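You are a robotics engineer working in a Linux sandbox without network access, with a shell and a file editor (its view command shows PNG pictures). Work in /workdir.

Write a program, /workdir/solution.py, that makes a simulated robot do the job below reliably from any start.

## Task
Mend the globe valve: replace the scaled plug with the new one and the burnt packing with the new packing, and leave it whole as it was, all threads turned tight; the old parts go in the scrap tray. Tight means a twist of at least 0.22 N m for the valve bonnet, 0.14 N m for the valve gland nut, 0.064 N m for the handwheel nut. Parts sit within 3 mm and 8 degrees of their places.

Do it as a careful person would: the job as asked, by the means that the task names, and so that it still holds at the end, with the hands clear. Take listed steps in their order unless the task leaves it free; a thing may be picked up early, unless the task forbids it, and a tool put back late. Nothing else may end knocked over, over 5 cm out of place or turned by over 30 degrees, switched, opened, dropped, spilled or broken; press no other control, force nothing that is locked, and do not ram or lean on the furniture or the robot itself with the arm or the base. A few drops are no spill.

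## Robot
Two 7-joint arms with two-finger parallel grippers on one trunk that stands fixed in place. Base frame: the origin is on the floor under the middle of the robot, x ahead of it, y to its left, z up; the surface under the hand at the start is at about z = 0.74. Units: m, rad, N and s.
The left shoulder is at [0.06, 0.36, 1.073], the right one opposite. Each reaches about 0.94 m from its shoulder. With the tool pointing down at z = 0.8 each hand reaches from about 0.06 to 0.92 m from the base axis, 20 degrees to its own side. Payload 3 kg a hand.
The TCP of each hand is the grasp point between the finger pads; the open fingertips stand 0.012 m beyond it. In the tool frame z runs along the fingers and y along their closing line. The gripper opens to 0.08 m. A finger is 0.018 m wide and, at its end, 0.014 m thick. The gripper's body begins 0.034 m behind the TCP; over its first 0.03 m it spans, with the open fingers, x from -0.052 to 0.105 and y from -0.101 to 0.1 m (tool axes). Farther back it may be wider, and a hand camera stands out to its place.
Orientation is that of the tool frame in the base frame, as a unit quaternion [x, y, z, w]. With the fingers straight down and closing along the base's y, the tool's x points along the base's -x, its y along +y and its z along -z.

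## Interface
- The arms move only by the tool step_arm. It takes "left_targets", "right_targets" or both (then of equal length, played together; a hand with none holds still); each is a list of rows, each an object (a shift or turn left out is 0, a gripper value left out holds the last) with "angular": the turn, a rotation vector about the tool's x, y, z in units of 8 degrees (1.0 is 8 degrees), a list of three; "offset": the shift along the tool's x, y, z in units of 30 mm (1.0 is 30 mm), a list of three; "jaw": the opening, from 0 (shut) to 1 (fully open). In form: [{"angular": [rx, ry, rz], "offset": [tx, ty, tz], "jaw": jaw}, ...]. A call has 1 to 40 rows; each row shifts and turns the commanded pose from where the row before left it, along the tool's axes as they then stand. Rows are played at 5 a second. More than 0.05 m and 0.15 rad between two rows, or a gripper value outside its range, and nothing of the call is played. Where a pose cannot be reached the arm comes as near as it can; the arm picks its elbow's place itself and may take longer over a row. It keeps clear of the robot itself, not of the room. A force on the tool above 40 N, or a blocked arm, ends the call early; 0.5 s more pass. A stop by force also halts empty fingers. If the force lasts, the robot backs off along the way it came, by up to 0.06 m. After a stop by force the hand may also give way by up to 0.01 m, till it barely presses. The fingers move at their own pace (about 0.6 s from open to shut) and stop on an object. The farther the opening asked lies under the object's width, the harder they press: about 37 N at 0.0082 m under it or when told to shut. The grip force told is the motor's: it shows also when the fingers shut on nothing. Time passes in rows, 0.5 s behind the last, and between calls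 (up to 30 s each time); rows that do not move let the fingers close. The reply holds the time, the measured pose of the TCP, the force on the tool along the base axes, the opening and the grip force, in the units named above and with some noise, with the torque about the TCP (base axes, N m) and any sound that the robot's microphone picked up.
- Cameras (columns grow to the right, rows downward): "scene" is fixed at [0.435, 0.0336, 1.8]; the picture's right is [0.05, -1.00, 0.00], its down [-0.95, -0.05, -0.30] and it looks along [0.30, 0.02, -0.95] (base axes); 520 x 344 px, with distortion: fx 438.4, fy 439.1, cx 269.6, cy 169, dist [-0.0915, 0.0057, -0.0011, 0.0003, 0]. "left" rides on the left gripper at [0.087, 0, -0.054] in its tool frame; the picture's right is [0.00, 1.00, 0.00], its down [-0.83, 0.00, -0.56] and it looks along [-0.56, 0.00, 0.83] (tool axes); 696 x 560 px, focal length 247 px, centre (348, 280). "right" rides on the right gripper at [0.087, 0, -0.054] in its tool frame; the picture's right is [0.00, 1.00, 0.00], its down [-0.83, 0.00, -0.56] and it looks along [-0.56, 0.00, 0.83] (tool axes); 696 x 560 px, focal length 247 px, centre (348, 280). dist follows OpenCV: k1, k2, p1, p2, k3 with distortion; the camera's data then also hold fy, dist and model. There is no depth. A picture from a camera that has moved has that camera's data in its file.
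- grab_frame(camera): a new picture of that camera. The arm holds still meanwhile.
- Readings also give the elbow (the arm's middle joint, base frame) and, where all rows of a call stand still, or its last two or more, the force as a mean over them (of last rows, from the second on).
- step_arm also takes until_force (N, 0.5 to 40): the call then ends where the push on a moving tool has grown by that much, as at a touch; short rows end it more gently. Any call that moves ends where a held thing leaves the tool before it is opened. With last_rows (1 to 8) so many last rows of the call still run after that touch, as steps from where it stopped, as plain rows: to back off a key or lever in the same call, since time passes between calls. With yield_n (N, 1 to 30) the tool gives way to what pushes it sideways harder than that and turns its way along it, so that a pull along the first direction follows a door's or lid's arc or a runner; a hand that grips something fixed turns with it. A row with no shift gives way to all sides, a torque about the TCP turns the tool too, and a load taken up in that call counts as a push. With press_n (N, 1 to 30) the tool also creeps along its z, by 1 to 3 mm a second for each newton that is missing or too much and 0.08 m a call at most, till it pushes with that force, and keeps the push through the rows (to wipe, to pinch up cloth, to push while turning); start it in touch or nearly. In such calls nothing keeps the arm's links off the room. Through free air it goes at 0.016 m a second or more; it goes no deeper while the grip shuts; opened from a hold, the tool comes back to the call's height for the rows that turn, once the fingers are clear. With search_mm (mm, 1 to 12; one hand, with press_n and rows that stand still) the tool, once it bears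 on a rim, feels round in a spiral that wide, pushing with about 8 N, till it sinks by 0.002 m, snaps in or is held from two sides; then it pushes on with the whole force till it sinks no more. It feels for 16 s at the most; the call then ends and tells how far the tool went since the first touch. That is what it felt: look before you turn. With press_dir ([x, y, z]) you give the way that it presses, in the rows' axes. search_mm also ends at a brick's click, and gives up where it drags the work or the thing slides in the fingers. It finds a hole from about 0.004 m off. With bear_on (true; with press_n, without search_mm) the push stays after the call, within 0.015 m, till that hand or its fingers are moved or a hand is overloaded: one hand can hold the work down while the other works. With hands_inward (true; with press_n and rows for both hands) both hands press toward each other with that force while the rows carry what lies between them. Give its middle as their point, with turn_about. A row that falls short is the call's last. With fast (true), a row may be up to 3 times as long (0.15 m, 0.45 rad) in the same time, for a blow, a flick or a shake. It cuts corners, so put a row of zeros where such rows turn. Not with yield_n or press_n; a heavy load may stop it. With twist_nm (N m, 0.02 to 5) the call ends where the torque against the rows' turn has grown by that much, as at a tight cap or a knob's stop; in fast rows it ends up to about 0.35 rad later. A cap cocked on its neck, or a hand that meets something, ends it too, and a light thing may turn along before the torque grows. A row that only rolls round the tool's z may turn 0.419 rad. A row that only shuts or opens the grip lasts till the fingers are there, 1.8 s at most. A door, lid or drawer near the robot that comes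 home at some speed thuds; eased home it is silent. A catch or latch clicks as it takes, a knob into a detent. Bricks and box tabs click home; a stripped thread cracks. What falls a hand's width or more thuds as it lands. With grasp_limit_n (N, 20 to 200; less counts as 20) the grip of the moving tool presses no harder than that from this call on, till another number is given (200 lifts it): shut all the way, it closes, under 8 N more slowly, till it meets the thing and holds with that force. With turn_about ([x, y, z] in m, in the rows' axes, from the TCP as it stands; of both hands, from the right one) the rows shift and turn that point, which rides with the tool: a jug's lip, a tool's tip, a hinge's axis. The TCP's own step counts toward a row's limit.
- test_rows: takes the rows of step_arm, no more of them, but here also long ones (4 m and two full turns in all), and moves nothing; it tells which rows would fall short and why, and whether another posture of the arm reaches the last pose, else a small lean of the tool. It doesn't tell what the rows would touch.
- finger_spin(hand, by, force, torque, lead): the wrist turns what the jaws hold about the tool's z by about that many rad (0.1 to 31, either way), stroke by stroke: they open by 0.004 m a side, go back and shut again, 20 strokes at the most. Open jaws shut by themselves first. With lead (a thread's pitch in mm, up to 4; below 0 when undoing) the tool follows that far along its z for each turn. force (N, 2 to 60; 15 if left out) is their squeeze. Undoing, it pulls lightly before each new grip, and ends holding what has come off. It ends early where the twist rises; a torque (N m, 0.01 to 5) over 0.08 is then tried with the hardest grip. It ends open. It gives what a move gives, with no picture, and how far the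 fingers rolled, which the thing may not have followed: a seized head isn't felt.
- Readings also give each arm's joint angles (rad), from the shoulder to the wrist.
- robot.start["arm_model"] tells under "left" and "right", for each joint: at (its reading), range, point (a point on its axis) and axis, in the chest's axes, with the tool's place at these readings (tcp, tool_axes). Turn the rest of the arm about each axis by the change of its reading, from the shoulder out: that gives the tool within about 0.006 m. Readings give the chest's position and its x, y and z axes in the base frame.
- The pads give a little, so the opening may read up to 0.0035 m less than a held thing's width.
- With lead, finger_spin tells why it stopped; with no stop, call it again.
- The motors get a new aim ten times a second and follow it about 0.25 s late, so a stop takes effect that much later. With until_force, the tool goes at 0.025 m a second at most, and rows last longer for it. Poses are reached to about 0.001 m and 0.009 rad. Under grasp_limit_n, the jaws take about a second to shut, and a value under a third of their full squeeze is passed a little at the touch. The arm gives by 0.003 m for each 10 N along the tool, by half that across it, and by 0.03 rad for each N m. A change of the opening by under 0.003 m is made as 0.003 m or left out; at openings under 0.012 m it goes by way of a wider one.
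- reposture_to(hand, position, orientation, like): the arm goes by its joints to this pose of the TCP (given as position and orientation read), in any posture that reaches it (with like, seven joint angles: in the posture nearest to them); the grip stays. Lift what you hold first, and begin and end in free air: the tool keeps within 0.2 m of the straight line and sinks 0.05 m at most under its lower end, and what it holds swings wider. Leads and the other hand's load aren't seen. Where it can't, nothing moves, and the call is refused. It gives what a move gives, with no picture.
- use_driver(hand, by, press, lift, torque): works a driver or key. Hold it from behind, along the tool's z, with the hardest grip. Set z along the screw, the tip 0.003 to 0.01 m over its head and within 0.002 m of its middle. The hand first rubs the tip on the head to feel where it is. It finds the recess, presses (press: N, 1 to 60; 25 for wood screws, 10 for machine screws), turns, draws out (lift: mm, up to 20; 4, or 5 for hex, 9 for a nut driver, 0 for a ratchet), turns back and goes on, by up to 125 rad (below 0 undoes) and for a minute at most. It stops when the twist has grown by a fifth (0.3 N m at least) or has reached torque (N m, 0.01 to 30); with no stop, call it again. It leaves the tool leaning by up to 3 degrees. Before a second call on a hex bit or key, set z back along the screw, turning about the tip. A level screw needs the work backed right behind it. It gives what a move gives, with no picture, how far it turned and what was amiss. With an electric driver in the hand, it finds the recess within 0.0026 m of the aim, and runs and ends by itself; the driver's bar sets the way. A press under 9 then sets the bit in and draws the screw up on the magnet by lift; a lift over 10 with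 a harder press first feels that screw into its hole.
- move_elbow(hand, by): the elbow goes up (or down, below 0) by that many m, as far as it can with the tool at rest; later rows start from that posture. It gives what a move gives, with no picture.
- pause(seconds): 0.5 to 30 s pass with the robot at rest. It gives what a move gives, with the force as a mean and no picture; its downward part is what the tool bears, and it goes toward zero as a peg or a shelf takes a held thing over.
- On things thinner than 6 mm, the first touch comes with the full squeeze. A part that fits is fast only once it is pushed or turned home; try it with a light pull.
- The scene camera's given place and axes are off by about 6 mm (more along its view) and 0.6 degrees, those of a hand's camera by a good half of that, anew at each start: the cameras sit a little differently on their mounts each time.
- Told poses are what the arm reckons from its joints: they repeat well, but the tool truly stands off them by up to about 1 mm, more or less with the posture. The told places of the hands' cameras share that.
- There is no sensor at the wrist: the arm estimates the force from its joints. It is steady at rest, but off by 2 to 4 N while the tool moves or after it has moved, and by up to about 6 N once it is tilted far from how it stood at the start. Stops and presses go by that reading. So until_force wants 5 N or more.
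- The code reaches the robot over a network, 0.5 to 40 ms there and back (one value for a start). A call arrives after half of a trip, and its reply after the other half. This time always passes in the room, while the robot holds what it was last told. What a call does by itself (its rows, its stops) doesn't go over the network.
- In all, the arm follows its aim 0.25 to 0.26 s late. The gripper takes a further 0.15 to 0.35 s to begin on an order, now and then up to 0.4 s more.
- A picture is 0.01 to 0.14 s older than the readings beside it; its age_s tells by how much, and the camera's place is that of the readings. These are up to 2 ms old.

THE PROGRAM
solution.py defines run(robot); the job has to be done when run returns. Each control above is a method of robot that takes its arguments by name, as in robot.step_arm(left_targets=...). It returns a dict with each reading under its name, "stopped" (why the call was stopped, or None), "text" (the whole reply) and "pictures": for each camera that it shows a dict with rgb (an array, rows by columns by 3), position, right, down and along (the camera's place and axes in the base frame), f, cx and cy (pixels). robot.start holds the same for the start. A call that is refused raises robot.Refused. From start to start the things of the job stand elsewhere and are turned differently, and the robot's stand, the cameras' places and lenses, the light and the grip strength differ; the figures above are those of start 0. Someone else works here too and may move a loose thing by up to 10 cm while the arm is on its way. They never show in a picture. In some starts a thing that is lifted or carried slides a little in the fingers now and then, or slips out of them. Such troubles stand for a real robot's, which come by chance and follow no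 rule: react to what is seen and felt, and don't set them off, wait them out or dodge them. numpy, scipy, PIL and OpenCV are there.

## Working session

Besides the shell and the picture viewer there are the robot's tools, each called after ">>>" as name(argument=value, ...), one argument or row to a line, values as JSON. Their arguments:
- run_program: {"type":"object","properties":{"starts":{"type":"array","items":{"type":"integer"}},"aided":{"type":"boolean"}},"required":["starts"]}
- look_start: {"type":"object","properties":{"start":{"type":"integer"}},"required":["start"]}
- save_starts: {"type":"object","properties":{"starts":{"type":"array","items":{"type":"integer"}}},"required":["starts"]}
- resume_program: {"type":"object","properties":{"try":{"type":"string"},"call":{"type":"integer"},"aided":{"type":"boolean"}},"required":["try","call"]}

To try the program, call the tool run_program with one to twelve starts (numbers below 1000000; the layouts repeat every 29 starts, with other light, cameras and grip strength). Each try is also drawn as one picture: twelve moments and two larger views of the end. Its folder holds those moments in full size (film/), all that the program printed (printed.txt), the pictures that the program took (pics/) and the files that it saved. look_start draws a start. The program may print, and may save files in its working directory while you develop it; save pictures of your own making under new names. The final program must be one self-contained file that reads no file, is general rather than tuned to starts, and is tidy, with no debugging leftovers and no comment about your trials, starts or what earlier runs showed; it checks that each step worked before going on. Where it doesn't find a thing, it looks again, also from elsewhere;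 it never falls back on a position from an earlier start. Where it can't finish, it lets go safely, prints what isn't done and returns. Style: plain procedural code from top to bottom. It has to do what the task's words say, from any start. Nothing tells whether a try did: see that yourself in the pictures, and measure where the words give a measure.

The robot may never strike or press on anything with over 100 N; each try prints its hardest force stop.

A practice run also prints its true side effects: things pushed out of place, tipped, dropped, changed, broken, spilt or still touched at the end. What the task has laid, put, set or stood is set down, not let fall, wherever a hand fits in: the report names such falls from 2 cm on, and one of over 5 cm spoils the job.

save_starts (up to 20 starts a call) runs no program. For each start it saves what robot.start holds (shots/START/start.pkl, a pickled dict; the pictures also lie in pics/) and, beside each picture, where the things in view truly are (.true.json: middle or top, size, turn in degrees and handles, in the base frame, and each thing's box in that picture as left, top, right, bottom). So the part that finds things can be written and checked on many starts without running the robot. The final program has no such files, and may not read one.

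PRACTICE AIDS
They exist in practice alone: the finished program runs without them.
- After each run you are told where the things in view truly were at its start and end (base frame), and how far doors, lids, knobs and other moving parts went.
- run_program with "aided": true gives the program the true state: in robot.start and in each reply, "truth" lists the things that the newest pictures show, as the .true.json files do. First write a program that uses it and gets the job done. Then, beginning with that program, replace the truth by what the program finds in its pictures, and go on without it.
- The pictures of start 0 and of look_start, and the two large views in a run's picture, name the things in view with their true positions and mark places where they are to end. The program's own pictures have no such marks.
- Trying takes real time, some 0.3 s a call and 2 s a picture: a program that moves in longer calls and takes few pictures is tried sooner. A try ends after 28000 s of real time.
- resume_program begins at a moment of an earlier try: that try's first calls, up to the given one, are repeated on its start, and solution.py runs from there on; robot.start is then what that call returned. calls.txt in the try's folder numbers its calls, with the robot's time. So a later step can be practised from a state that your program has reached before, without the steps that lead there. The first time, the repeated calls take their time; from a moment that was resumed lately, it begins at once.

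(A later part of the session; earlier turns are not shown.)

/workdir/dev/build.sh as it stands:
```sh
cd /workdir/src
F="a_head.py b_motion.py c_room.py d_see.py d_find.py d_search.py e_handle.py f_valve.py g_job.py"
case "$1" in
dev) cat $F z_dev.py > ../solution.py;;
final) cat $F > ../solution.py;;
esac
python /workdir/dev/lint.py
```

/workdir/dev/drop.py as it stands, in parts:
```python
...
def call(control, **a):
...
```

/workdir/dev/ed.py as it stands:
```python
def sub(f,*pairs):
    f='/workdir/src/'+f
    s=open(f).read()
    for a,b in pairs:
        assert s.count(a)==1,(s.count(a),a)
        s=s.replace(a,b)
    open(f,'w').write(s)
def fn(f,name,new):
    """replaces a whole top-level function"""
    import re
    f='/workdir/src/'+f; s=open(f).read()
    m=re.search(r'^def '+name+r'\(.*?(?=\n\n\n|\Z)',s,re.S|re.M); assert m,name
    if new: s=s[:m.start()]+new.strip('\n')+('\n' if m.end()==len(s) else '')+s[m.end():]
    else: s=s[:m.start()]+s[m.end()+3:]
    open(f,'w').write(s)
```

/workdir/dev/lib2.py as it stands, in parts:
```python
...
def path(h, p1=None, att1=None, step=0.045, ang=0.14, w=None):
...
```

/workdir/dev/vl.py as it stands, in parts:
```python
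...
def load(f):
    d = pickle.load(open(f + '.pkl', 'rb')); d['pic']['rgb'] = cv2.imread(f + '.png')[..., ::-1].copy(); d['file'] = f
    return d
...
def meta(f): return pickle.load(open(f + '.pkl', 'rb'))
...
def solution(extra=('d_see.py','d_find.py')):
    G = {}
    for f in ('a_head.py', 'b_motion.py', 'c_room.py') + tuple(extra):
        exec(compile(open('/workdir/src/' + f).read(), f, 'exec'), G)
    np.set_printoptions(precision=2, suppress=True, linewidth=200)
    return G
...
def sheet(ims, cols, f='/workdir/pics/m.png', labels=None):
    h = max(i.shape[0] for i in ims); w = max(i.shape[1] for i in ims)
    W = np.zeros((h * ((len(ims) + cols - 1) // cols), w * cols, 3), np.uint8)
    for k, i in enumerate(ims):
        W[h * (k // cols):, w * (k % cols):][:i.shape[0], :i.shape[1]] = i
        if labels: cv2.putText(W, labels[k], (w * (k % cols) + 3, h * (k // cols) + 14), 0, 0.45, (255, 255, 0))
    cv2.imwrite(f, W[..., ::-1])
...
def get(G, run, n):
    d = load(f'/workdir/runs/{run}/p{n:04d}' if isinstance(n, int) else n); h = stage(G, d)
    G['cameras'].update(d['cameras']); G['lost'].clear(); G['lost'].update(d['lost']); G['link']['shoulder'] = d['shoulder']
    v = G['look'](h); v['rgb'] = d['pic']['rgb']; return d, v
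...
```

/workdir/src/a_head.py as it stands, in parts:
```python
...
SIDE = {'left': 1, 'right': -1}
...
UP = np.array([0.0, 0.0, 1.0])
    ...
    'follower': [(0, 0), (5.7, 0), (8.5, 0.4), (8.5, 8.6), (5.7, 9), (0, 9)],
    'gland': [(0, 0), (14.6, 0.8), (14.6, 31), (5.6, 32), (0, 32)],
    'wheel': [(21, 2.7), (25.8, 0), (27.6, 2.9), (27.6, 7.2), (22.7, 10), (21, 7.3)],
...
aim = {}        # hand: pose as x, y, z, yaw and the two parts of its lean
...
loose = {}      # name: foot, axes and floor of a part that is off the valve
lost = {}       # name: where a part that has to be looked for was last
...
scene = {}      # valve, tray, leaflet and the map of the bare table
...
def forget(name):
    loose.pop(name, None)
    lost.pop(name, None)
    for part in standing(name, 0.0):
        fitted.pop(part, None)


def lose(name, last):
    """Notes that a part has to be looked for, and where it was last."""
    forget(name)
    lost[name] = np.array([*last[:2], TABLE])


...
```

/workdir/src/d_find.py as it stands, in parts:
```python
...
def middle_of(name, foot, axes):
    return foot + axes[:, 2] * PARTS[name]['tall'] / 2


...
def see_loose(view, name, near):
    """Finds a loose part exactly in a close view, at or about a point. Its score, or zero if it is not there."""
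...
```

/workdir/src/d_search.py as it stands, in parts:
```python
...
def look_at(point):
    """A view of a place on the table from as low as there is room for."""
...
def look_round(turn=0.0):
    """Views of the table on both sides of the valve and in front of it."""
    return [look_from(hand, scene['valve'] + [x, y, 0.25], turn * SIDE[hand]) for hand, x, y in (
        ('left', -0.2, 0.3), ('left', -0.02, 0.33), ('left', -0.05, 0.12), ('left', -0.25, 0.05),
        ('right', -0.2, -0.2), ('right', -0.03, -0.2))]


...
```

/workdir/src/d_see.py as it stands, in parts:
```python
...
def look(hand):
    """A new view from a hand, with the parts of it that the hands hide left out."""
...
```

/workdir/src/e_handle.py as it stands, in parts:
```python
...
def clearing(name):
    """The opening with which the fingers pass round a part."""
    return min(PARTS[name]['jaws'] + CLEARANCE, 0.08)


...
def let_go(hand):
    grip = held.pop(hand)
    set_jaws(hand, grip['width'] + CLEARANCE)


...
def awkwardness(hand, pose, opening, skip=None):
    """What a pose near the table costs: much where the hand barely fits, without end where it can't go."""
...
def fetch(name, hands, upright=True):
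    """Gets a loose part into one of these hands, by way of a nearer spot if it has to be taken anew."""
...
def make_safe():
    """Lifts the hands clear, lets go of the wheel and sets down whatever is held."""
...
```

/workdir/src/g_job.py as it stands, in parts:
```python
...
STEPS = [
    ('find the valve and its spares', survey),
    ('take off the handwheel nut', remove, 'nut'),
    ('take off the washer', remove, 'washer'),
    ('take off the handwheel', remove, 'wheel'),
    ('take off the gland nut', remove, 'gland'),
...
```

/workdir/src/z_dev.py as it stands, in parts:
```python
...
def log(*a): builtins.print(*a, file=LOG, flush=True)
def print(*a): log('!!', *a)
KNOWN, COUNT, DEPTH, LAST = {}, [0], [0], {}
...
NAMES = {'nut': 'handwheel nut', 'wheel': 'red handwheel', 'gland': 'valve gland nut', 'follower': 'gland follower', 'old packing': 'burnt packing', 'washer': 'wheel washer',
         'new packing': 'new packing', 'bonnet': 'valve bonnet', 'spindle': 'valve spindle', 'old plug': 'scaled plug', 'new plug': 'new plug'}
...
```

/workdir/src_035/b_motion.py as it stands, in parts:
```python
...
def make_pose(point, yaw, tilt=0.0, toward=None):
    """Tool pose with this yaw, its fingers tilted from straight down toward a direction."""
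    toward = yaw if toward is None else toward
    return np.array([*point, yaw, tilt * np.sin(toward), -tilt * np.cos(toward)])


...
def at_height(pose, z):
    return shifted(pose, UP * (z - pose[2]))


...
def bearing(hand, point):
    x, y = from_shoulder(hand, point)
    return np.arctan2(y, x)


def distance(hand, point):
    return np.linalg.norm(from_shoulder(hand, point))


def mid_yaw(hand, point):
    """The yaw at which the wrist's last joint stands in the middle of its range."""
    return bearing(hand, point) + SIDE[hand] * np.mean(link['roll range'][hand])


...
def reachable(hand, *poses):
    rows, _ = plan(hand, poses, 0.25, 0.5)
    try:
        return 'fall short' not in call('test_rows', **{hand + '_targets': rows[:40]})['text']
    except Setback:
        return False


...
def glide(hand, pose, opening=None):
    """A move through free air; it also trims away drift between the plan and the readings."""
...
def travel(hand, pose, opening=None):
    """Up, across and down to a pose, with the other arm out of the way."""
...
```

View /workdir/pics/m.png

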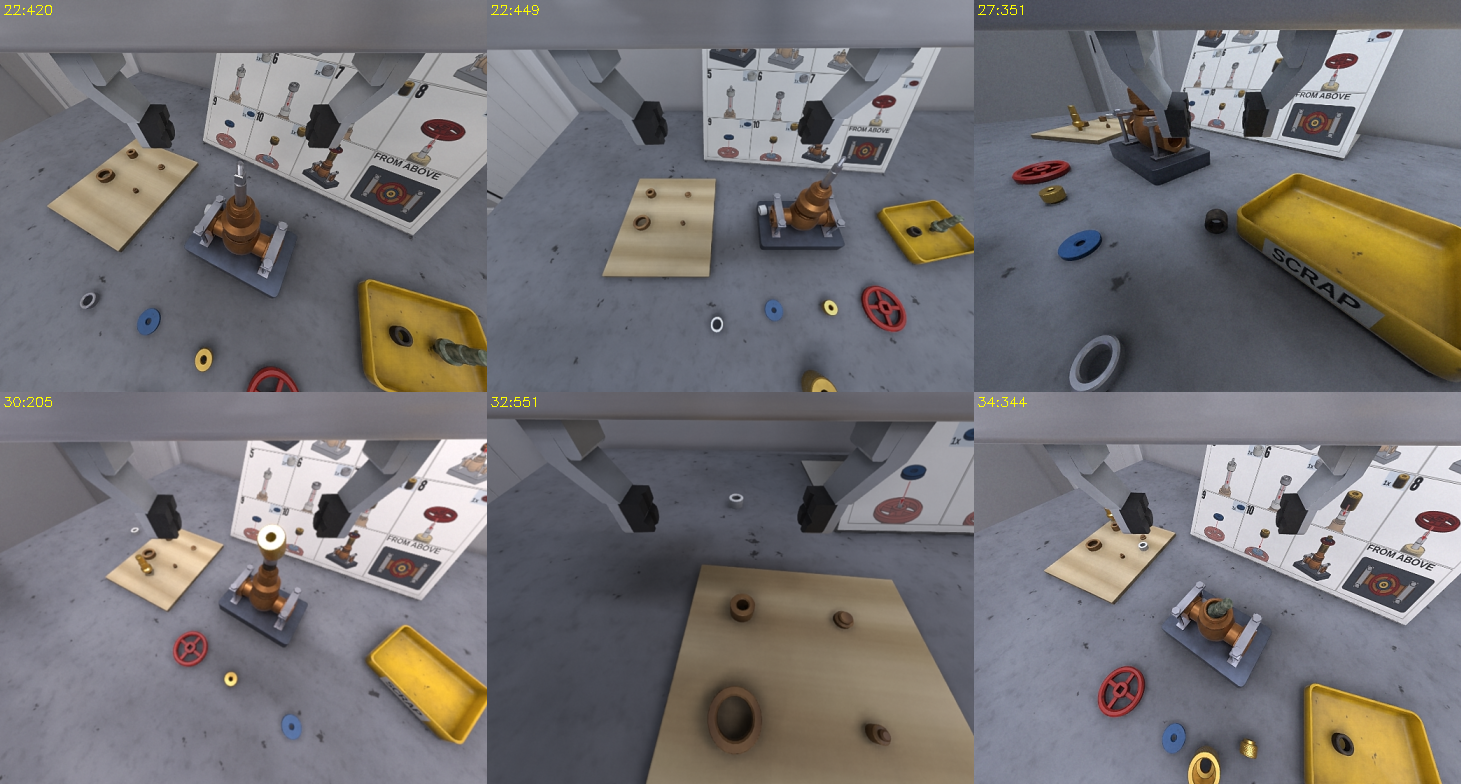

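```bash
cd /workdir; rm -rf runs/0[012]*_start* runs/03[2-4]_start*; cat > /tmp/e.py <<'E'
import sys; sys.path.insert(0,'/workdir/dev')
from ed import *
sub('a_head.py', ("'gland': [(0, 0), (14.6, 0.8),", "'gland': [(0, 0), (9.8, 0), (14.6, 0.8),"))
E
python /tmp/e.py; cat > dev/collect.py <<'E'
RNG = np.random.default_rng()
def mark(text): log('@C', text, COUNT[0])
def collect_one(name):
    hand = fetch(name, list(SIDE), upright=False)
    valve = scene['valve']
    kind = RNG.random()
    spot = valve + [RNG.uniform(-0.2, -0.08), RNG.uniform(-0.15, 0.2), RNG.uniform(0.1, 0.2)]
    if kind < 0.2: spot = valve + [RNG.uniform(-0.05, -0.02), RNG.uniform(-0.07, 0.07), 0.14]
    elif kind < 0.3 and hand == 'left': spot = valve + [RNG.uniform(-0.05, 0.05), RNG.uniform(0.2, 0.3), 0.12]
    elif kind < 0.3: spot = valve + [RNG.uniform(-0.05, 0.05), RNG.uniform(-0.27, -0.17), 0.12]
    travel(hand, make_pose(spot, bearing(hand, spot), RNG.uniform(-0.5, 0.2) * (kind >= 0.2)))
    let_go(hand); lose(name, spot); call('pause', seconds=1.5)
    KNOWN.pop(NAMES[name], None)
    mark('round ' + name)
    look_round()
    t = KNOWN.get(NAMES[name])
    if not t or t['centre'][2] > 0.8 or t['centre'][2] < 0.7:
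        lost.pop(name); mark('gone ' + name); return
    c = np.array(t['centre']); mark(f'close {name} {c} {t["tilt"]} {t["yaw"]}')
    best, keep = 0, None
    views = [look_at(c)]
    hand = min(SIDE, key=lambda hand: distance(hand, c))
    for k in range(40):
        if len(views) > 5: break
        yaw, tilt = mid_yaw(hand, c) + RNG.uniform(-2.6, 2.6), np.radians(RNG.choice([0, 0, 14, 22, -22, -48]))
        pose = make_pose(c + UP * (0.058 + 0.06 * max(tilt, 0)), yaw, tilt)
        if awkwardness(hand, pose, 0.035, name) < 50 and reachable(hand, pose):
            if len(views) == 1: glide(hand, at_height(aim[hand], 0.9))
            travel(hand, pose, clearing(name)); views.append(look(hand))
    mark('end ' + name)
    for view in views[:4]:
        loose.pop(name, None)
        s = see_loose(view, name, c)
        if s and s > best and np.linalg.norm(middle_of(name, loose[name]['foot'], loose[name]['axes']) - c) < 0.005 and abs(np.hypot(*loose[name]['axes'][:2, 2]) - np.sin(np.radians(t['tilt']))) < 0.3:
            best, keep = s, loose[name]
    forget(name)
    if keep: loose[name] = keep
def collect():
    order = ['follower', 'nut', 'gland', 'new packing', 'washer', 'wheel', 'old packing', 'new plug', 'old plug', 'follower', 'nut', 'gland', 'new packing', 'spindle', 'follower']
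    for name in order:
        if name in loose:
            try: collect_one(name)
            except Setback as e:
                log('!! collect', name, e)
                try: make_safe()
                except Setback: pass
                lost.clear()
STEPS[10:] = [('collect', collect)]
E
echo '{"extra": "collect.py"}' > dev/cfg.json; sh dev/build.sh dev; du -sh runs
```

```text
unused {'os', 'time'}
lines 1696 long []
4.6G	runs
```

>>> run_program(
  starts=[37,38,39,40,41,42,43,44,45,46],
  aided=true,
)

```text
start 37: the program ran to its end; ended at 1247 s after 1124 calls; force stops 0; side effects: globe washer is still touched; globe plug worn was dropped, not set down; globe packing worn was dropped, not set down; scaled plug was let fall 13 cm into its place; burnt packing was let fall 9 cm into its place; picture: runs/039_start37/film.png
truly, at the start (base frame, m): new plug middle [0.832, 0.174, 0.765], turned 71.0 degrees; new packing middle [0.773, -0.044, 0.745], turned -161.0 degrees; red handwheel middle [0.685, -0.12, 0.9], turned -90.0 degrees; wheel washer middle [0.685, -0.12, 0.907], turned -90.0 degrees; valve bonnet middle [0.685, -0.12, 0.836], turned -90.0 degrees; valve gland nut middle [0.685, -0.12, 0.868], turned -90.0 degrees; handwheel nut middle [0.685, -0.12, 0.916], turned -90.0 degrees; globe scrap top [0.719, -0.323, 0.744], turned -88.0 degrees; valve spares board middle [0.66, 0.164, 0.75], turned -98.0 degrees
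truly, at the end (base frame, m):

start 38: the program ran to its end; ended at 1011 s after 879 calls; force stops 0; side effects: globe packing worn is still touched; globe plug worn was dropped, not set down; globe packing worn was dropped, not set down; picture: runs/039_start38/film.png
truly, at the start (base frame, m): new plug middle [0.637, 0.198, 0.774], turned -159.0 degrees; new packing middle [0.583, 0.041, 0.745], turned -4.0 degrees; red handwheel middle [0.685, -0.07, 0.9], turned -90.0 degrees; wheel washer middle [0.685, -0.07, 0.907], turned -90.0 degrees; valve bonnet middle [0.685, -0.07, 0.836], turned -90.0 degrees; valve gland nut middle [0.685, -0.07, 0.868], turned -90.0 degrees; handwheel nut middle [0.685, -0.07, 0.916], turned -90.0 degrees; globe scrap top [0.716, -0.301, 0.744], turned -94.0 degrees; valve spares board middle [0.69, 0.188, 0.75], turned -88.0 degrees
truly, at the end (base frame, m):

start 39: the program ran to its end; ended at 933 s after 842 calls; force stops 1, the hardest at 40 N; side effects: globe plug worn was dropped, not set down; globe packing worn was dropped, not set down; scaled plug was let fall 9 cm into its place; burnt packing was let fall 8 cm into its place; picture: runs/039_start39/film.png
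truly, at the start (base frame, m): new plug middle [0.695, 0.234, 0.765], turned -90.0 degrees; new packing middle [0.83, 0.114, 0.745], turned -127.0 degrees; red handwheel middle [0.685, -0.12, 0.9], turned -90.0 degrees; wheel washer middle [0.685, -0.12, 0.907], turned -90.0 degrees; valve bonnet middle [0.685, -0.12, 0.836], turned -90.0 degrees; valve gland nut middle [0.685, -0.12, 0.868], turned -90.0 degrees; handwheel nut middle [0.685, -0.12, 0.916], turned -90.0 degrees; globe scrap top [0.66, -0.339, 0.744], turned -89.0 degrees; scrap tray middle [0.66, -0.339, 0.751], turned -89.0 degrees; globe valve body middle [0.685, -0.12, 0.781], turned -90.0 degrees; valve spares board middle [0.695, 0.12, 0.75], turned -90.0 degrees
truly, at the end (base frame, m):

start 40: the program ran to its end; ended at 1593 s after 1496 calls; force stops 0; side effects: globe packing worn was dropped, not set down; globe plug worn was dropped, not set down; burnt packing was let fall 7 cm into its place; picture: runs/039_start40/film.png
truly, at the start (base frame, m): new plug middle [0.77, 0.204, 0.774], turned 21.0 degrees; new packing middle [0.6, -0.051, 0.745], turned 22.0 degrees; red handwheel middle [0.685, -0.07, 0.9], turned -90.0 degrees; wheel washer middle [0.685, -0.07, 0.907], turned -90.0 degrees; valve bonnet middle [0.685, -0.07, 0.836], turned -90.0 degrees; valve gland nut middle [0.685, -0.07, 0.868], turned -90.0 degrees; handwheel nut middle [0.685, -0.07, 0.916], turned -90.0 degrees; globe scrap top [0.712, -0.275, 0.744], turned -69.0 degrees; scrap tray middle [0.712, -0.275, 0.751], turned -69.0 degrees; valve spares board middle [0.722, 0.187, 0.75], turned -83.0 degrees; globe valve body middle [0.685, -0.07, 0.781], turned -90.0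 degrees
truly, at the end (base frame, m): new plug middle [0.49, -0.1, 0.75], turned 43.0 degrees; new packing middle [0.532, -0.237, 0.745], turned 59.0 degrees; valve spindle middle [0.591, 0.069, 0.786], turned -85.0 degrees; gland follower middle [0.492, 0.032, 0.744], turned -154.0 degrees; red handwheel middle [0.606, -0.121, 0.747], turned -68.0 degrees; wheel washer middle [0.596, -0.101, 0.742], turned -101.0 degrees; valve bonnet middle [0.591, 0.069, 0.764], turned 23.0 degrees; valve gland nut middle [0.534, -0.078, 0.755], turned -61.0 degrees; handwheel nut middle [0.547, -0.045, 0.748], turned -55.0 degrees; scaled plug middle [0.637, 0.08, 0.749], turned -112.0 degrees; burnt packing middle [0.539, -0.208, 0.745], turned -94.0 degrees; globe scrap top [0.712, -0.275, 0.744], turned -69.0 degrees

start 41: the program ran to its end; ended at 1336 s after 1271 calls; force stops 0; side effects: globe packing worn was dropped, not set down; burnt packing was let fall 12 cm into its place; picture: runs/039_start41/film.png
truly, at the start (base frame, m): new plug middle [0.744, 0.284, 0.765], turned -152.0 degrees; new packing middle [0.884, 0.23, 0.749], turned 89.0 degrees; red handwheel middle [0.735, -0.07, 0.9], turned -90.0 degrees; wheel washer middle [0.735, -0.07, 0.907], turned -90.0 degrees; valve bonnet middle [0.735, -0.07, 0.836], turned -90.0 degrees; valve gland nut middle [0.735, -0.07, 0.868], turned -90.0 degrees; handwheel nut middle [0.735, -0.07, 0.916], turned -90.0 degrees; globe scrap top [0.704, -0.282, 0.744], turned -73.0 degrees; scrap tray middle [0.704, -0.282, 0.751], turned -73.0 degrees; valve spares board middle [0.766, 0.165, 0.75], turned -93.0 degrees
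truly, at the end (base frame, m): new plug middle [0.621, 0.11, 0.75], turned -121.0 degrees; new packing middle [0.636, 0.025, 0.745], turned -14.0 degrees; valve spindle middle [0.575, -0.259, 0.786], turned -101.0 degrees; gland follower middle [0.653, 0.0, 0.744], turned -27.0 degrees; red handwheel middle [0.654, -0.158, 0.745], turned -13.0 degrees; wheel washer middle [0.602, -0.11, 0.742], turned 161.0 degrees; valve bonnet middle [0.576, -0.259, 0.764], turned -25.0 degrees; valve gland nut middle [0.356, 0.193, 0.756], turned 145.0 degrees; handwheel nut middle [0.656, 0.02, 0.746], turned -164.0 degrees; scaled plug middle [0.711, -0.319, 0.759], turned -104.0 degrees; burnt packing middle [0.559, 0.044, 0.745], turned 34.0 degrees; globe scrap top [0.704, -0.283, 0.744], turned -73.0 degrees

start 42: the program ran to its end; ended at 1404 s after 1332 calls; force stops 1, the hardest at 40 N; side effects: globe plug worn was dropped, not set down; globe packing worn was dropped, not set down; scaled plug was let fall 14 cm into its place; burnt packing was let fall 9 cm into its place; picture: runs/039_start42/film.png
truly, at the start (base frame, m): new plug middle [0.72, 0.233, 0.774], turned -163.0 degrees; new packing middle [0.586, 0.223, 0.754], turned 32.0 degrees; red handwheel middle [0.635, -0.02, 0.9], turned -90.0 degrees; wheel washer middle [0.635, -0.02, 0.907], turned -90.0 degrees; valve bonnet middle [0.635, -0.02, 0.836], turned -90.0 degrees; valve gland nut middle [0.635, -0.02, 0.868], turned -90.0 degrees; handwheel nut middle [0.635, -0.02, 0.916], turned -90.0 degrees; globe scrap top [0.618, -0.271, 0.744], turned -80.0 degrees; scrap tray middle [0.618, -0.271, 0.751], turned -80.0 degrees; valve spares board middle [0.634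, 0.237, 0.75], turned -85.0 degrees
truly, at the end (base frame, m):

start 43: the program ran to its end; ended at 984 s after 891 calls; force stops 0; side effects: globe plug worn was dropped, not set down; globe packing worn was dropped, not set down; scaled plug was let fall 10 cm into its place; burnt packing was let fall 12 cm into its place; picture: runs/039_start43/film.png
truly, at the start (base frame, m): new plug middle [0.726, 0.152, 0.765], turned 87.0 degrees; new packing middle [0.71, 0.199, 0.745], turned 65.0 degrees; valve spindle middle [0.635, 0.08, 0.87], turned -90.0 degrees; red handwheel middle [0.635, 0.08, 0.9], turned -90.0 degrees; wheel washer middle [0.635, 0.08, 0.907], turned -90.0 degrees; valve bonnet middle [0.635, 0.08, 0.836], turned -90.0 degrees; valve gland nut middle [0.635, 0.08, 0.868], turned -90.0 degrees; handwheel nut middle [0.635, 0.08, 0.916], turned -90.0 degrees; globe scrap top [0.6, -0.125, 0.744], turned -72.0 degrees; valve spares board middle [0.639, 0.368, 0.75], turned -74.0 degrees; globe valve body middle [0.635, 0.08, 0.781], turned -90.0 degrees
truly, at the end (base frame, m):

start 44: the program ran to its end; ended at 1118 s after 1029 calls; force stops 0; side effects: globe packing worn was dropped, not set down; globe plug worn was dropped, not set down; burnt packing was let fall 11 cm into its place; picture: runs/039_start44/film.png
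truly, at the start (base frame, m): new plug middle [0.686, 0.215, 0.774], turned -44.0 degrees; new packing middle [0.734, 0.066, 0.745], turned 39.0 degrees; red handwheel middle [0.635, -0.02, 0.9], turned -90.0 degrees; wheel washer middle [0.635, -0.02, 0.907], turned -90.0 degrees; valve bonnet middle [0.635, -0.02, 0.836], turned -90.0 degrees; valve gland nut middle [0.635, -0.02, 0.868], turned -90.0 degrees; handwheel nut middle [0.635, -0.02, 0.916], turned -90.0 degrees; globe scrap top [0.621, -0.259, 0.744], turned -86.0 degrees; scrap tray middle [0.621, -0.259, 0.751], turned -86.0 degrees; globe valve body middle [0.635, -0.02, 0.781], turned -90.0 degrees
truly, at the end (base frame, m):

start 45: the program ran to its end; ended at 1445 s after 1415 calls; force stops 0; side effects: globe packing worn was dropped, not set down; globe plug worn was dropped, not set down; scaled plug was let fall 7 cm into its place; picture: runs/039_start45/film.png
truly, at the start (base frame, m): new plug middle [0.772, 0.203, 0.765], turned 63.0 degrees; new packing middle [0.573, 0.277, 0.754], turned -62.0 degrees; valve spindle middle [0.635, 0.08, 0.87], turned -90.0 degrees; red handwheel middle [0.635, 0.08, 0.9], turned -90.0 degrees; wheel washer middle [0.635, 0.08, 0.907], turned -90.0 degrees; valve bonnet middle [0.635, 0.08, 0.836], turned -90.0 degrees; valve gland nut middle [0.635, 0.08, 0.868], turned -90.0 degrees; handwheel nut middle [0.635, 0.08, 0.916], turned -90.0 degrees; globe scrap top [0.604, -0.205, 0.744], turned -62.0 degrees; valve spares board middle [0.631, 0.318, 0.75], turned -84.0 degrees; scrap tray middle [0.604, -0.205, 0.751], turned -62.0 degrees; globe valve body middle [0.635, 0.08, 0.781], turned -90.0 degrees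; globe valve leaflet middle [0.916, 0.108, 0.873], turned -92.0 degrees
truly, at the end (base frame, m): new plug middle [0.491, 0.143, 0.75], turned 67.0 degrees; new packing middle [0.598, 0.057, 0.765], turned -82.0 degrees; valve spindle middle [0.434, 0.076, 0.756], turned 28.0 degrees; gland follower middle [0.615, 0.144, 0.764], turned -70.0 degrees; wheel washer middle [0.592, 0.022, 0.762], turned -35.0 degrees; valve bonnet middle [0.434, 0.075, 0.757], turned 19.0 degrees; valve gland nut middle [0.527, 0.07, 0.755], turned -134.0 degrees; handwheel nut middle [0.572, 0.167, 0.748], turned 134.0 degrees; scaled plug middle [0.593, 0.075, 0.785], turned -89.0 degrees; burnt packing middle [0.555, -0.062, 0.745], turned -47.0 degrees; globe scrap top [0.604, -0.205, 0.744], turned -62.0 degrees; yellow duster middle [0.418, -0.645, 0.759], its own corners [[0.521, -0.725, 0.756], [0.454, -0.627, 0.743], [0.415, -0.489, 0.741], [0.335, -0.734, 0.741]], 35% lying open; valve spares board middle [0.631, 0.318, 0.75], turned -84.0 degrees; scrap tray middle [0.604, -0.205, 0.751], turned -62.0 degrees

start 46: the program ran to its end; ended at 1258 s after 1177 calls; force stops 0; side effects: globe gland on the floor; globe plug worn was dropped, not set down; globe packing worn was dropped, not set down; scaled plug was let fall 9 cm into its place; burnt packing was let fall 16 cm into its place; picture: runs/039_start46/film.png
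truly, at the start (base frame, m): new plug middle [0.813, 0.214, 0.774], turned 110.0 degrees; new packing middle [0.588, -0.042, 0.745], turned 144.0 degrees; red handwheel middle [0.685, -0.12, 0.9], turned -90.0 degrees; wheel washer middle [0.685, -0.12, 0.907], turned -90.0 degrees; valve bonnet middle [0.685, -0.12, 0.836], turned -90.0 degrees; valve gland nut middle [0.685, -0.12, 0.868], turned -90.0 degrees; handwheel nut middle [0.685, -0.12, 0.916], turned -90.0 degrees; globe scrap top [0.683, -0.322, 0.744], turned -67.0 degrees; scrap tray middle [0.683, -0.322, 0.751], turned -67.0 degrees; globe valve body middle [0.685, -0.12, 0.781], turned -90.0 degrees; valve spares board middle [0.723, 0.167, 0.75], turned -84.0 degrees
truly, at the end (base frame, m): new plug middle [0.569, -0.175, 0.765], turned 75.0 degrees; new packing middle [0.588, 0.16, 0.745], turned -152.0 degrees; valve spindle middle [0.602, -0.164, 0.786], turned -82.0 degrees; gland follower middle [0.478, -0.36, 0.744], turned -101.0 degrees; red handwheel middle [0.502, -0.071, 0.745], turned -81.0 degrees; wheel washer middle [0.592, -0.125, 0.742], turned -116.0 degrees; valve bonnet middle [0.602, -0.164, 0.764], turned 12.0 degrees; handwheel nut middle [0.534, -0.138, 0.748], turned 89.0 degrees; scaled plug middle [0.489, -0.252, 0.765], turned -98.0 degrees; burnt packing middle [0.534, -0.208, 0.745], turned 12.0 degrees; globe scrap top [0.683, -0.322, 0.744], turned -67.0 degrees
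```

```bash
cd /workdir; for d in runs/039_*; do echo $d $(grep -c "@C close" $d/log.txt) $(grep "@C gone" $d/log.txt | cut -c9-30| paste -s) $(grep -A14 "^Error" $d/log.txt | tail -3 | cut -c1-150); grep -n '!!' $d/log.txt | cut -c1-140; done; grep -h "@C close" runs/039_*/log.txt | sed 's/\[.*\]//' | awk '{t=$(NF-2); n=$3; if ($3=="new"||$3=="old") n=$3" "$4; k=(t<12)?"up":(t>168)?"flip":(t>70&&t<110)?"lying":"other"; c[n" "k]++} END {for (k in c) print k, c[k]}' | sort | paste -s
```

```text
runs/039_start37 6 washer 639 gland 1068 spindle 1119
451:!! collect nut reposture_to was refused: it found no way there; nothing moved
481:!! collect gland reposture_to was refused: it found no way there; nothing moved
609:!! collect wheel the wheel is not where it was
820:!! collect follower there is no way to take hold of the follower
956:!! Not done: put the old packing and the old plug in the tray.
runs/039_start38 0 follower 436 nut 484 gland 531 new packing 583 washer 631 wheel 679 old packing 731 new plug 778 old plug 825 spindle 876
353:!! Setback while trying to lift out the bonnet and the spindle: the spindle is caught on the valve.
772:!! Not done: put the old packing and the old plug in the tray.
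runs/039_start39 0 follower 399 nut 447 gland 494 new packing 546 washer 594 wheel 646 old packing 694 new plug 745 old plug 792 spindle 839
387:!! The left arm keeps its posture: the left arm did not get through: stopped in row 2 (right hand): the force on the tool passed its lim
727:!! Not done: put the old packing and the old plug in the tray.
runs/039_start40 11
118:!! Setback while trying to take off the handwheel nut: the nut slipped in the fingers.
494:!! collect follower the left arm did not get through: out of reach
644:!! collect new packing the new packing has moved
1129:!! collect new packing the new packing is not where it was
1204:!! Not done: put the old packing and the old plug in the tray.
runs/039_start41 8 nut 1093 gland 1140
374:!! collect follower the follower has moved
527:!! collect new packing reposture_to was refused: it found no way there; nothing moved
822:!! collect old plug the old plug slipped in the fingers
1056:!! collect spindle the spindle slipped in the fingers
1074:!! collect follower something is in the way of the fingers at the follower
1078:!! Not done: put the old packing and the old plug in the tray.
runs/039_start42 10 spindle 1319
1031:!! collect nut there is no way to take hold of the nut
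1046:!! collect gland the gland has moved
1052:!! collect new packing there is no way to take hold of the new packing
1097:!! collect follower the follower is not where it was
1101:!! Not done: put the old packing and the old plug in the tray.
runs/039_start43 1 nut 489 gland 536 new packing 584 washer 632 wheel 683 old packing 734 old plug 793 follower 841 spindle 888
664:!! collect new plug the new plug slipped in the fingers
769:!! Not done: put the old packing and the old plug in the tray.
runs/039_start44 3 new packing 679 washer 731 wheel 782 old packing 830 new plug 877 old plug 931 follower 979 spindle 1026
498:!! collect nut the right arm did not get through: out of reach
859:!! Not done: put the old packing and the old plug in the tray.
runs/039_start45 11 wheel 855
1002:!! collect nut there is no way to take hold of the nut
1075:!! collect new packing there is no way to take hold of the new packing
1146:!! collect follower there is no way to take hold of the follower
1150:!! Not done: put the old packing and the old plug in the tray.
runs/039_start46 8 gland 498
377:!! collect follower the follower is not where it was
568:!! The left arm keeps its posture: reposture_to was refused: it found no way there; nothing moved.
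632:!! collect wheel the wheel slipped in the fingers
850:!! collect nut the nut has moved
985:!! Not done: put the old packing and the old plug in the tray.
follower flip 3	follower up 6	gland flip 1	gland lying 5	gland up 1	new packing flip 2	new packing lying 1	new packing up 3	new plug lying 3	new plug up 3	nut lying 7	nut up 1	old packing flip 2	old packing up 4	old plug lying 3	old plug up 2	spindle lying 1	spindle up 2	washer flip 2	washer up 3	wheel flip 1	wheel up 2
```

```bash
cd /workdir; sed -n 372,392p runs/039_start39/log.txt | cut -c1-190; sed -n 440,452p runs/039_start37/log.txt | cut -c1-190; grep -n "@V\|@L" runs/039_start38/log.txt | tail -12 | cut -c1-120; tail -5 runs/039_start38/calls.txt | cut -c1-200; ls runs/039_start38 | grep -v "^p0\|^state"
```

```text
   #356 [477] l step n=1  p=[0.5264 0.0208 0.773 ] yaw=-51 t=0 d=[1.  0.5 0. ] F=[-1.3, -1.0, 2.2] Mz=0.06 w=0.0304 q3=0.5 q7=0.2
   #357 [482] l step n=24 {'until_force': 6} p=[0.5259 0.021  0.7528] yaw=-51 t=0 d=[0.5 0.7 3.8] F=[-2.8, -0.7, 3.3] Mz=0.03 w=0.0304 q3=0.5 q7=0.2
        | stopped in row 23 (left hand): touch
   #358 [483] l step n=1  p=[0.5262 0.0211 0.7538] yaw=-51 t=0 d=[0.8 0.8 0.1] F=[-3.0, -1.0, 2.7] Mz=-0.03 w=0.0304 q3=0.5 q7=0.2
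   #359 [484] l step n=1  p=[0.526  0.021  0.7538] yaw=-51 t=0 d=[0.6 0.7 0.1] F=[-3.0, -1.2, 2.8] Mz=-0.05 w=0.017 q3=0.5 q7=0.2
   #360 [485] l step n=1  p=[0.5262 0.0205 0.7835] yaw=-51 t=0 d=[ 0.8  0.2 -0.2] F=[-2.6, -1.3, 1.6] Mz=0.0 w=0.017 q3=0.6 q7=0.2
 #361 [486] l step n=5  p=[0.5259 0.021  0.9697] yaw=-51 t=0 d=[ 0.5  0.7 -0.3] F=[0.3, -1.1, 0.4] Mz=-0.06 w=0.017 q3=0.8 q7=-0.1
 #363 [488] l step n=7  p=[ 0.514  -0.2506  0.9692] yaw=-54 t=3 d=[ 2.   0.9 -0.8] F=[-1.2, -0.4, 2.6] Mz=-0.05 w=0.017 q3=0.7 q7=0.2
 #364 [489] l step n=2  p=[ 0.5135 -0.2512  0.8994] yaw=-54 t=3 d=[1.5 0.3 0.1] F=[-0.4, -0.6, 2.1] Mz=0.08 w=0.017 q3=0.7 q7=0.3
 #365 [490] l step n=1  p=[ 0.5136 -0.2512  0.8993] yaw=-54 t=3 d=[1.6 0.3 0. ] F=[-0.1, -0.6, 2.3] Mz=0.11 w=0.031 q3=0.7 q7=0.3
      | heard: thud
@C round follower 366
 #367 [493] l step n=2  p=[ 0.5123 -0.2512  0.9698] yaw=-54 t=3 d=[ 0.3  0.3 -0.2] F=[-1.5, -2.3, 3.0] Mz=0.03 w=0.031 q3=0.7 q7=0.2
 #369 [494] l step n=2  p=[ 0.5141 -0.2513  1.0232] yaw=-54 t=3 d=[  2.1   0.2 -26.8] F=[-0.6, -1.8, 1.9] Mz=0.02 w=0.031 q3=0.7 q7=0.2
      | stopped in row 2 (right hand): the force on the tool passed its limit at 40 N (the readings are from after the stop) (hand on the other arm); the commanded pose is now the measured o
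!! The left arm keeps its posture: the left arm did not get through: stopped in row 2 (right hand): the force on the tool passed its limit at 40 N (the readings are from after the stop) (han
 #371 [496] l step n=8  p=[0.4819 0.1809 0.9892] yaw=0 t=0 d=[-1.7  0.4 -0.8] F=[0.4, -1.5, 2.0] Mz=-0.01 w=0.08 q3=0.6 q7=0.3
 #373 pic left
 #375 [498] l step n=1  p=[0.4827 0.1808 1.0494] yaw=0 t=0 d=[-0.9  0.3 -0.6] F=[-0.9, 0.1, 1.5] Mz=-0.06 w=0.08 q3=0.6 q7=0.3
 #376 [499] l repo n=0  p=[0.4836 0.1806 1.0499] yaw=0 t=0 d=[-0.   0.1 -0.1] F=[-0.9, -0.7, 2.2] Mz=0.0 w=0.08 q3=0.1 q7=0.4
 #378 [501] l step n=4  p=[0.6632 0.2103 0.9903] yaw=0 t=0 d=[-0.4 -0.2  0.3] F=[-1.8, -0.8, 0.4] Mz=-0.07 w=0.08 q3=0.1 q7=0.3
@L nut True [0.85] err=[-0.5  0.9  0.5] tilt=0/0 0.74
   #452 [590] l step n=1  p=[ 0.5568 -0.1388  0.7733] yaw=-15 t=0 d=[1.3 0.3 0.3] F=[0.4, -0.2, 0.6] Mz=0.06 w=0.0296 q3=-0.1 q7=0.5
   #453 [596] l step n=24 {'until_force': 6} p=[ 0.5563 -0.1382  0.7523] yaw=-15 t=0 d=[0.8 0.9 3.3] F=[2.1, -1.8, 3.2] Mz=0.13 w=0.0296 q3=-0.1 q7=0.5
        | stopped in row 24 (left hand): touch
   #454 [597] l step n=1  p=[ 0.5556 -0.1387  0.7531] yaw=-15 t=0 d=[ 0.1  0.4 -0.4] F=[2.6, -0.4, 1.9] Mz=0.03 w=0.0296 q3=-0.1 q7=0.5
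   #455 [598] l step n=1  p=[ 0.5557 -0.1389  0.7532] yaw=-15 t=0 d=[ 0.2  0.2 -0.3] F=[2.7, 0.0, 3.7] Mz=0.01 w=0.016 q3=-0.1 q7=0.5
   #456 [599] l step n=1  p=[ 0.5556 -0.1389  0.7824] yaw=-15 t=0 d=[ 0.1  0.2 -1.1] F=[0.9, -2.2, 1.6] Mz=-0.08 w=0.016 q3=-0.1 q7=0.5
 #457 [601] l step n=5  p=[ 0.5548 -0.1386  0.9698] yaw=-15 t=0 d=[-0.7  0.5 -0.2] F=[2.1, -0.8, 1.1] Mz=-0.12 w=0.016 q3=-0.1 q7=0.5
 #458 test left hand would fall short: row 2 (row 2: the arm is stretched; short by 0.031 m and 0.244 rad; no clear posture reaches the last pose from here; it d
 #460 [602] l step n=2  p=[ 0.5552 -0.1391  1.0492] yaw=-15 t=0 d=[-0.3  0.  -0.8] F=[1.6, -1.4, 0.2] Mz=-0.08 w=0.016 q3=-0.1 q7=0.5
   refused reposture_to was refused: it found no way there; nothing moved
!! collect nut reposture_to was refused: it found no way there; nothing moved
> make_safe t=602
388:@V 0.66 [ 0.6853 -0.07  ] [ 0.3 -1. ]
409:@L old plug True [0.29, 0.69] err=[ 0.8 -1.2 -0. ] tilt=0/0 0.744
417:@L follower True [0.53, 0.68] err=[ 0.2 -1.   0.5] tilt=0/0 0.74
457:@L nut True [0.86] err=[-0.4 -0.4  0.5] tilt=0/0 0.74
493:@L gland True [0.94] err=[-0.2  0.7  0. ] tilt=0/0 0.74
528:@L new packing True [0.84] err=[-0.5  0.6  0.5] tilt=0/0 0.74
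566:@L washer True [0.91] err=[-1.1  0.4  0. ] tilt=0/0 0.74
601:@L wheel True [0.71] err=[-1.5  1.4  0. ] tilt=0/0 0.74
634:@L old packing True [0.8] err=[-0.2 -0.6  0.5] tilt=0/0 0.744
675:@L new plug True [0.48, 0.48] err=[-1.   0.1 -0. ] tilt=0/0 0.749
707:@L old plug True [0.3, 0.68] err=[ 0.6 -1.  -0. ] tilt=0/0 0.744
744:@L spindle True [0.7] err=[ 0.  -0.2 -0.2] tilt=0/0 0.74
875 1008.7 s pause
876 1008.7 s grab_frame
877 1009.6 s step_arm
878 1009.6 s test_rows
879 1011.1 s step_arm
calls.txt
film
film.png
log.txt
pics
printed.txt
solution.py
```

View /workdir/runs/039_start39/film.png

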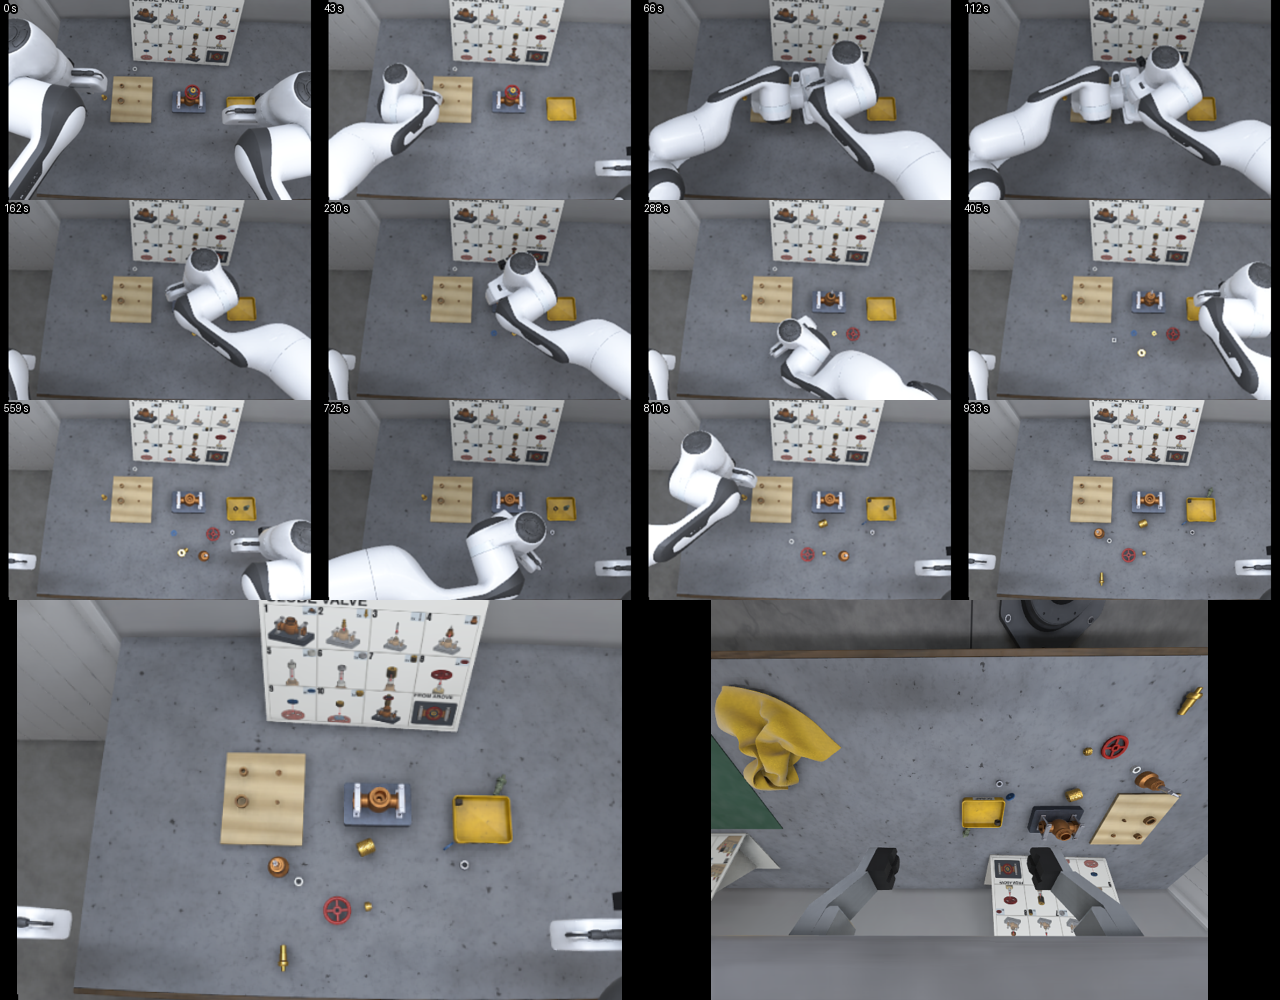

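```bash
cd /workdir; cat > dev/ds.py <<'E'
# builds dev/ds.pkl : (file, name) of close views with fresh truth
import sys,glob,re,pickle; sys.path.insert(0,'/workdir/dev')
import vl, numpy as np
G=vl.solution(); rng=np.random.default_rng(0); out=[]
for rd in sorted(glob.glob('/workdir/runs/03[5-9]_*')+glob.glob('/workdir/runs/04*')):
    run=rd.split('/')[-1]; L=open(rd+'/log.txt').read()
    items=[]
    if '@C' in L:
        for m in re.finditer(r'@C close (.*?) \[.*? (\d+)\n(.*?)(?:@C end|!! collect)',L,re.S):
            items+=[(int(n),m[1]) for n in re.findall(r'#(\d+) pic',m[3])]
    else:
        items=[(int(m[1]),m[2]) for m in re.finditer(r'#(\d+) pic \w+\n@L (.*?) (?:True|False)',L)]
    seen={}
    for n,name in items:
        f=f'{rd}/p{n:04d}'; m=vl.meta(f); t=m['known'].get(vl.NAMES[name])
        if not t: continue
        c=np.array(t['centre']); pic=m['pic']; rel=c-pic['position']; z=rel@pic['along']
        u=np.array([rel@pic['right'],rel@pic['down']])/max(z,1e-3)*pic['f']
        if z<0.03 or np.linalg.norm(rel)>0.24 or abs(u[0])>300 or not -230<u[1]<170 or c[2]>0.8: continue
        up=t['tilt']<12
        if '@C' not in L and up and rng.random()>0.07: continue
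        key=(name,*c.round(2)); seen[key]=seen.get(key,0)+1
        if seen[key]>6: continue
        out.append((run,n,name,t))
pickle.dump(out,open('/workdir/dev/ds.pkl','wb'))
import collections
print(len(out),sorted(collections.Counter((n,'up' if t['tilt']<12 else 'flip' if t['tilt']>168 else 'lying') for r,_,n,t in out).items()))
E
python dev/ds.py; cat > /tmp/a.py <<'E'
import sys,pickle; sys.path.insert(0,'/workdir/dev')
import vl, cv2, numpy as np
G=vl.solution(); ims=[];lab=[]
D=pickle.load(open('/workdir/dev/ds.pkl','rb'))
for want,k,cond in (('follower',10,lambda t:12<t<168),('new packing',10,lambda t:12<t<168),('wheel',5,lambda t:t>168),('wheel',5,lambda t:t<12),('spindle',4,lambda t:t>12),('old plug',6,lambda t:t>12),('gland',4,lambda t:t>168),('nut',6,lambda t:t>12)):
    S=[x for x in D if x[2]==want and cond(x[3]['tilt'])]
    for run,n,name,t in S[::max(1,len(S)//k)][:k]:
        d,v=vl.get(G,run,n); c=np.array(t['centre']); u,w=G['project'](v,c).clip(0,[695,559]).astype(int)
        r=int(0.75*max(G['PARTS'][name]['wide'],G['PARTS'][name]['tall'])*v['focal']/np.linalg.norm(v['eye']-c))+6
        im=cv2.copyMakeBorder(v['rgb'],r,r,r,r,0)[w:w+2*r,u:u+2*r]
        ims.append(cv2.resize(im,(156,156),interpolation=cv2.INTER_CUBIC)[::-1,::-1].copy()); lab.append(f"{run[9:]}:{n} {t['tilt']}")
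vl.sheet(ims,10,labels=lab)
E
python /tmp/a.py
```

```text
480 [(('follower', 'flip'), 16), (('follower', 'lying'), 8), (('follower', 'up'), 43), (('gland', 'flip'), 7), (('gland', 'lying'), 42), (('gland', 'up'), 10), (('new packing', 'flip'), 33), (('new packing', 'lying'), 27), (('new packing', 'up'), 26), (('new plug', 'lying'), 33), (('new plug', 'up'), 22), (('nut', 'lying'), 42), (('nut', 'up'), 11), (('old packing', 'flip'), 13), (('old packing', 'lying'), 6), (('old packing', 'up'), 24), (('old plug', 'lying'), 22), (('old plug', 'up'), 15), (('spindle', 'lying'), 12), (('spindle', 'up'), 16), (('washer', 'flip'), 13), (('washer', 'up'), 18), (('wheel', 'flip'), 6), (('wheel', 'up'), 15)]
```

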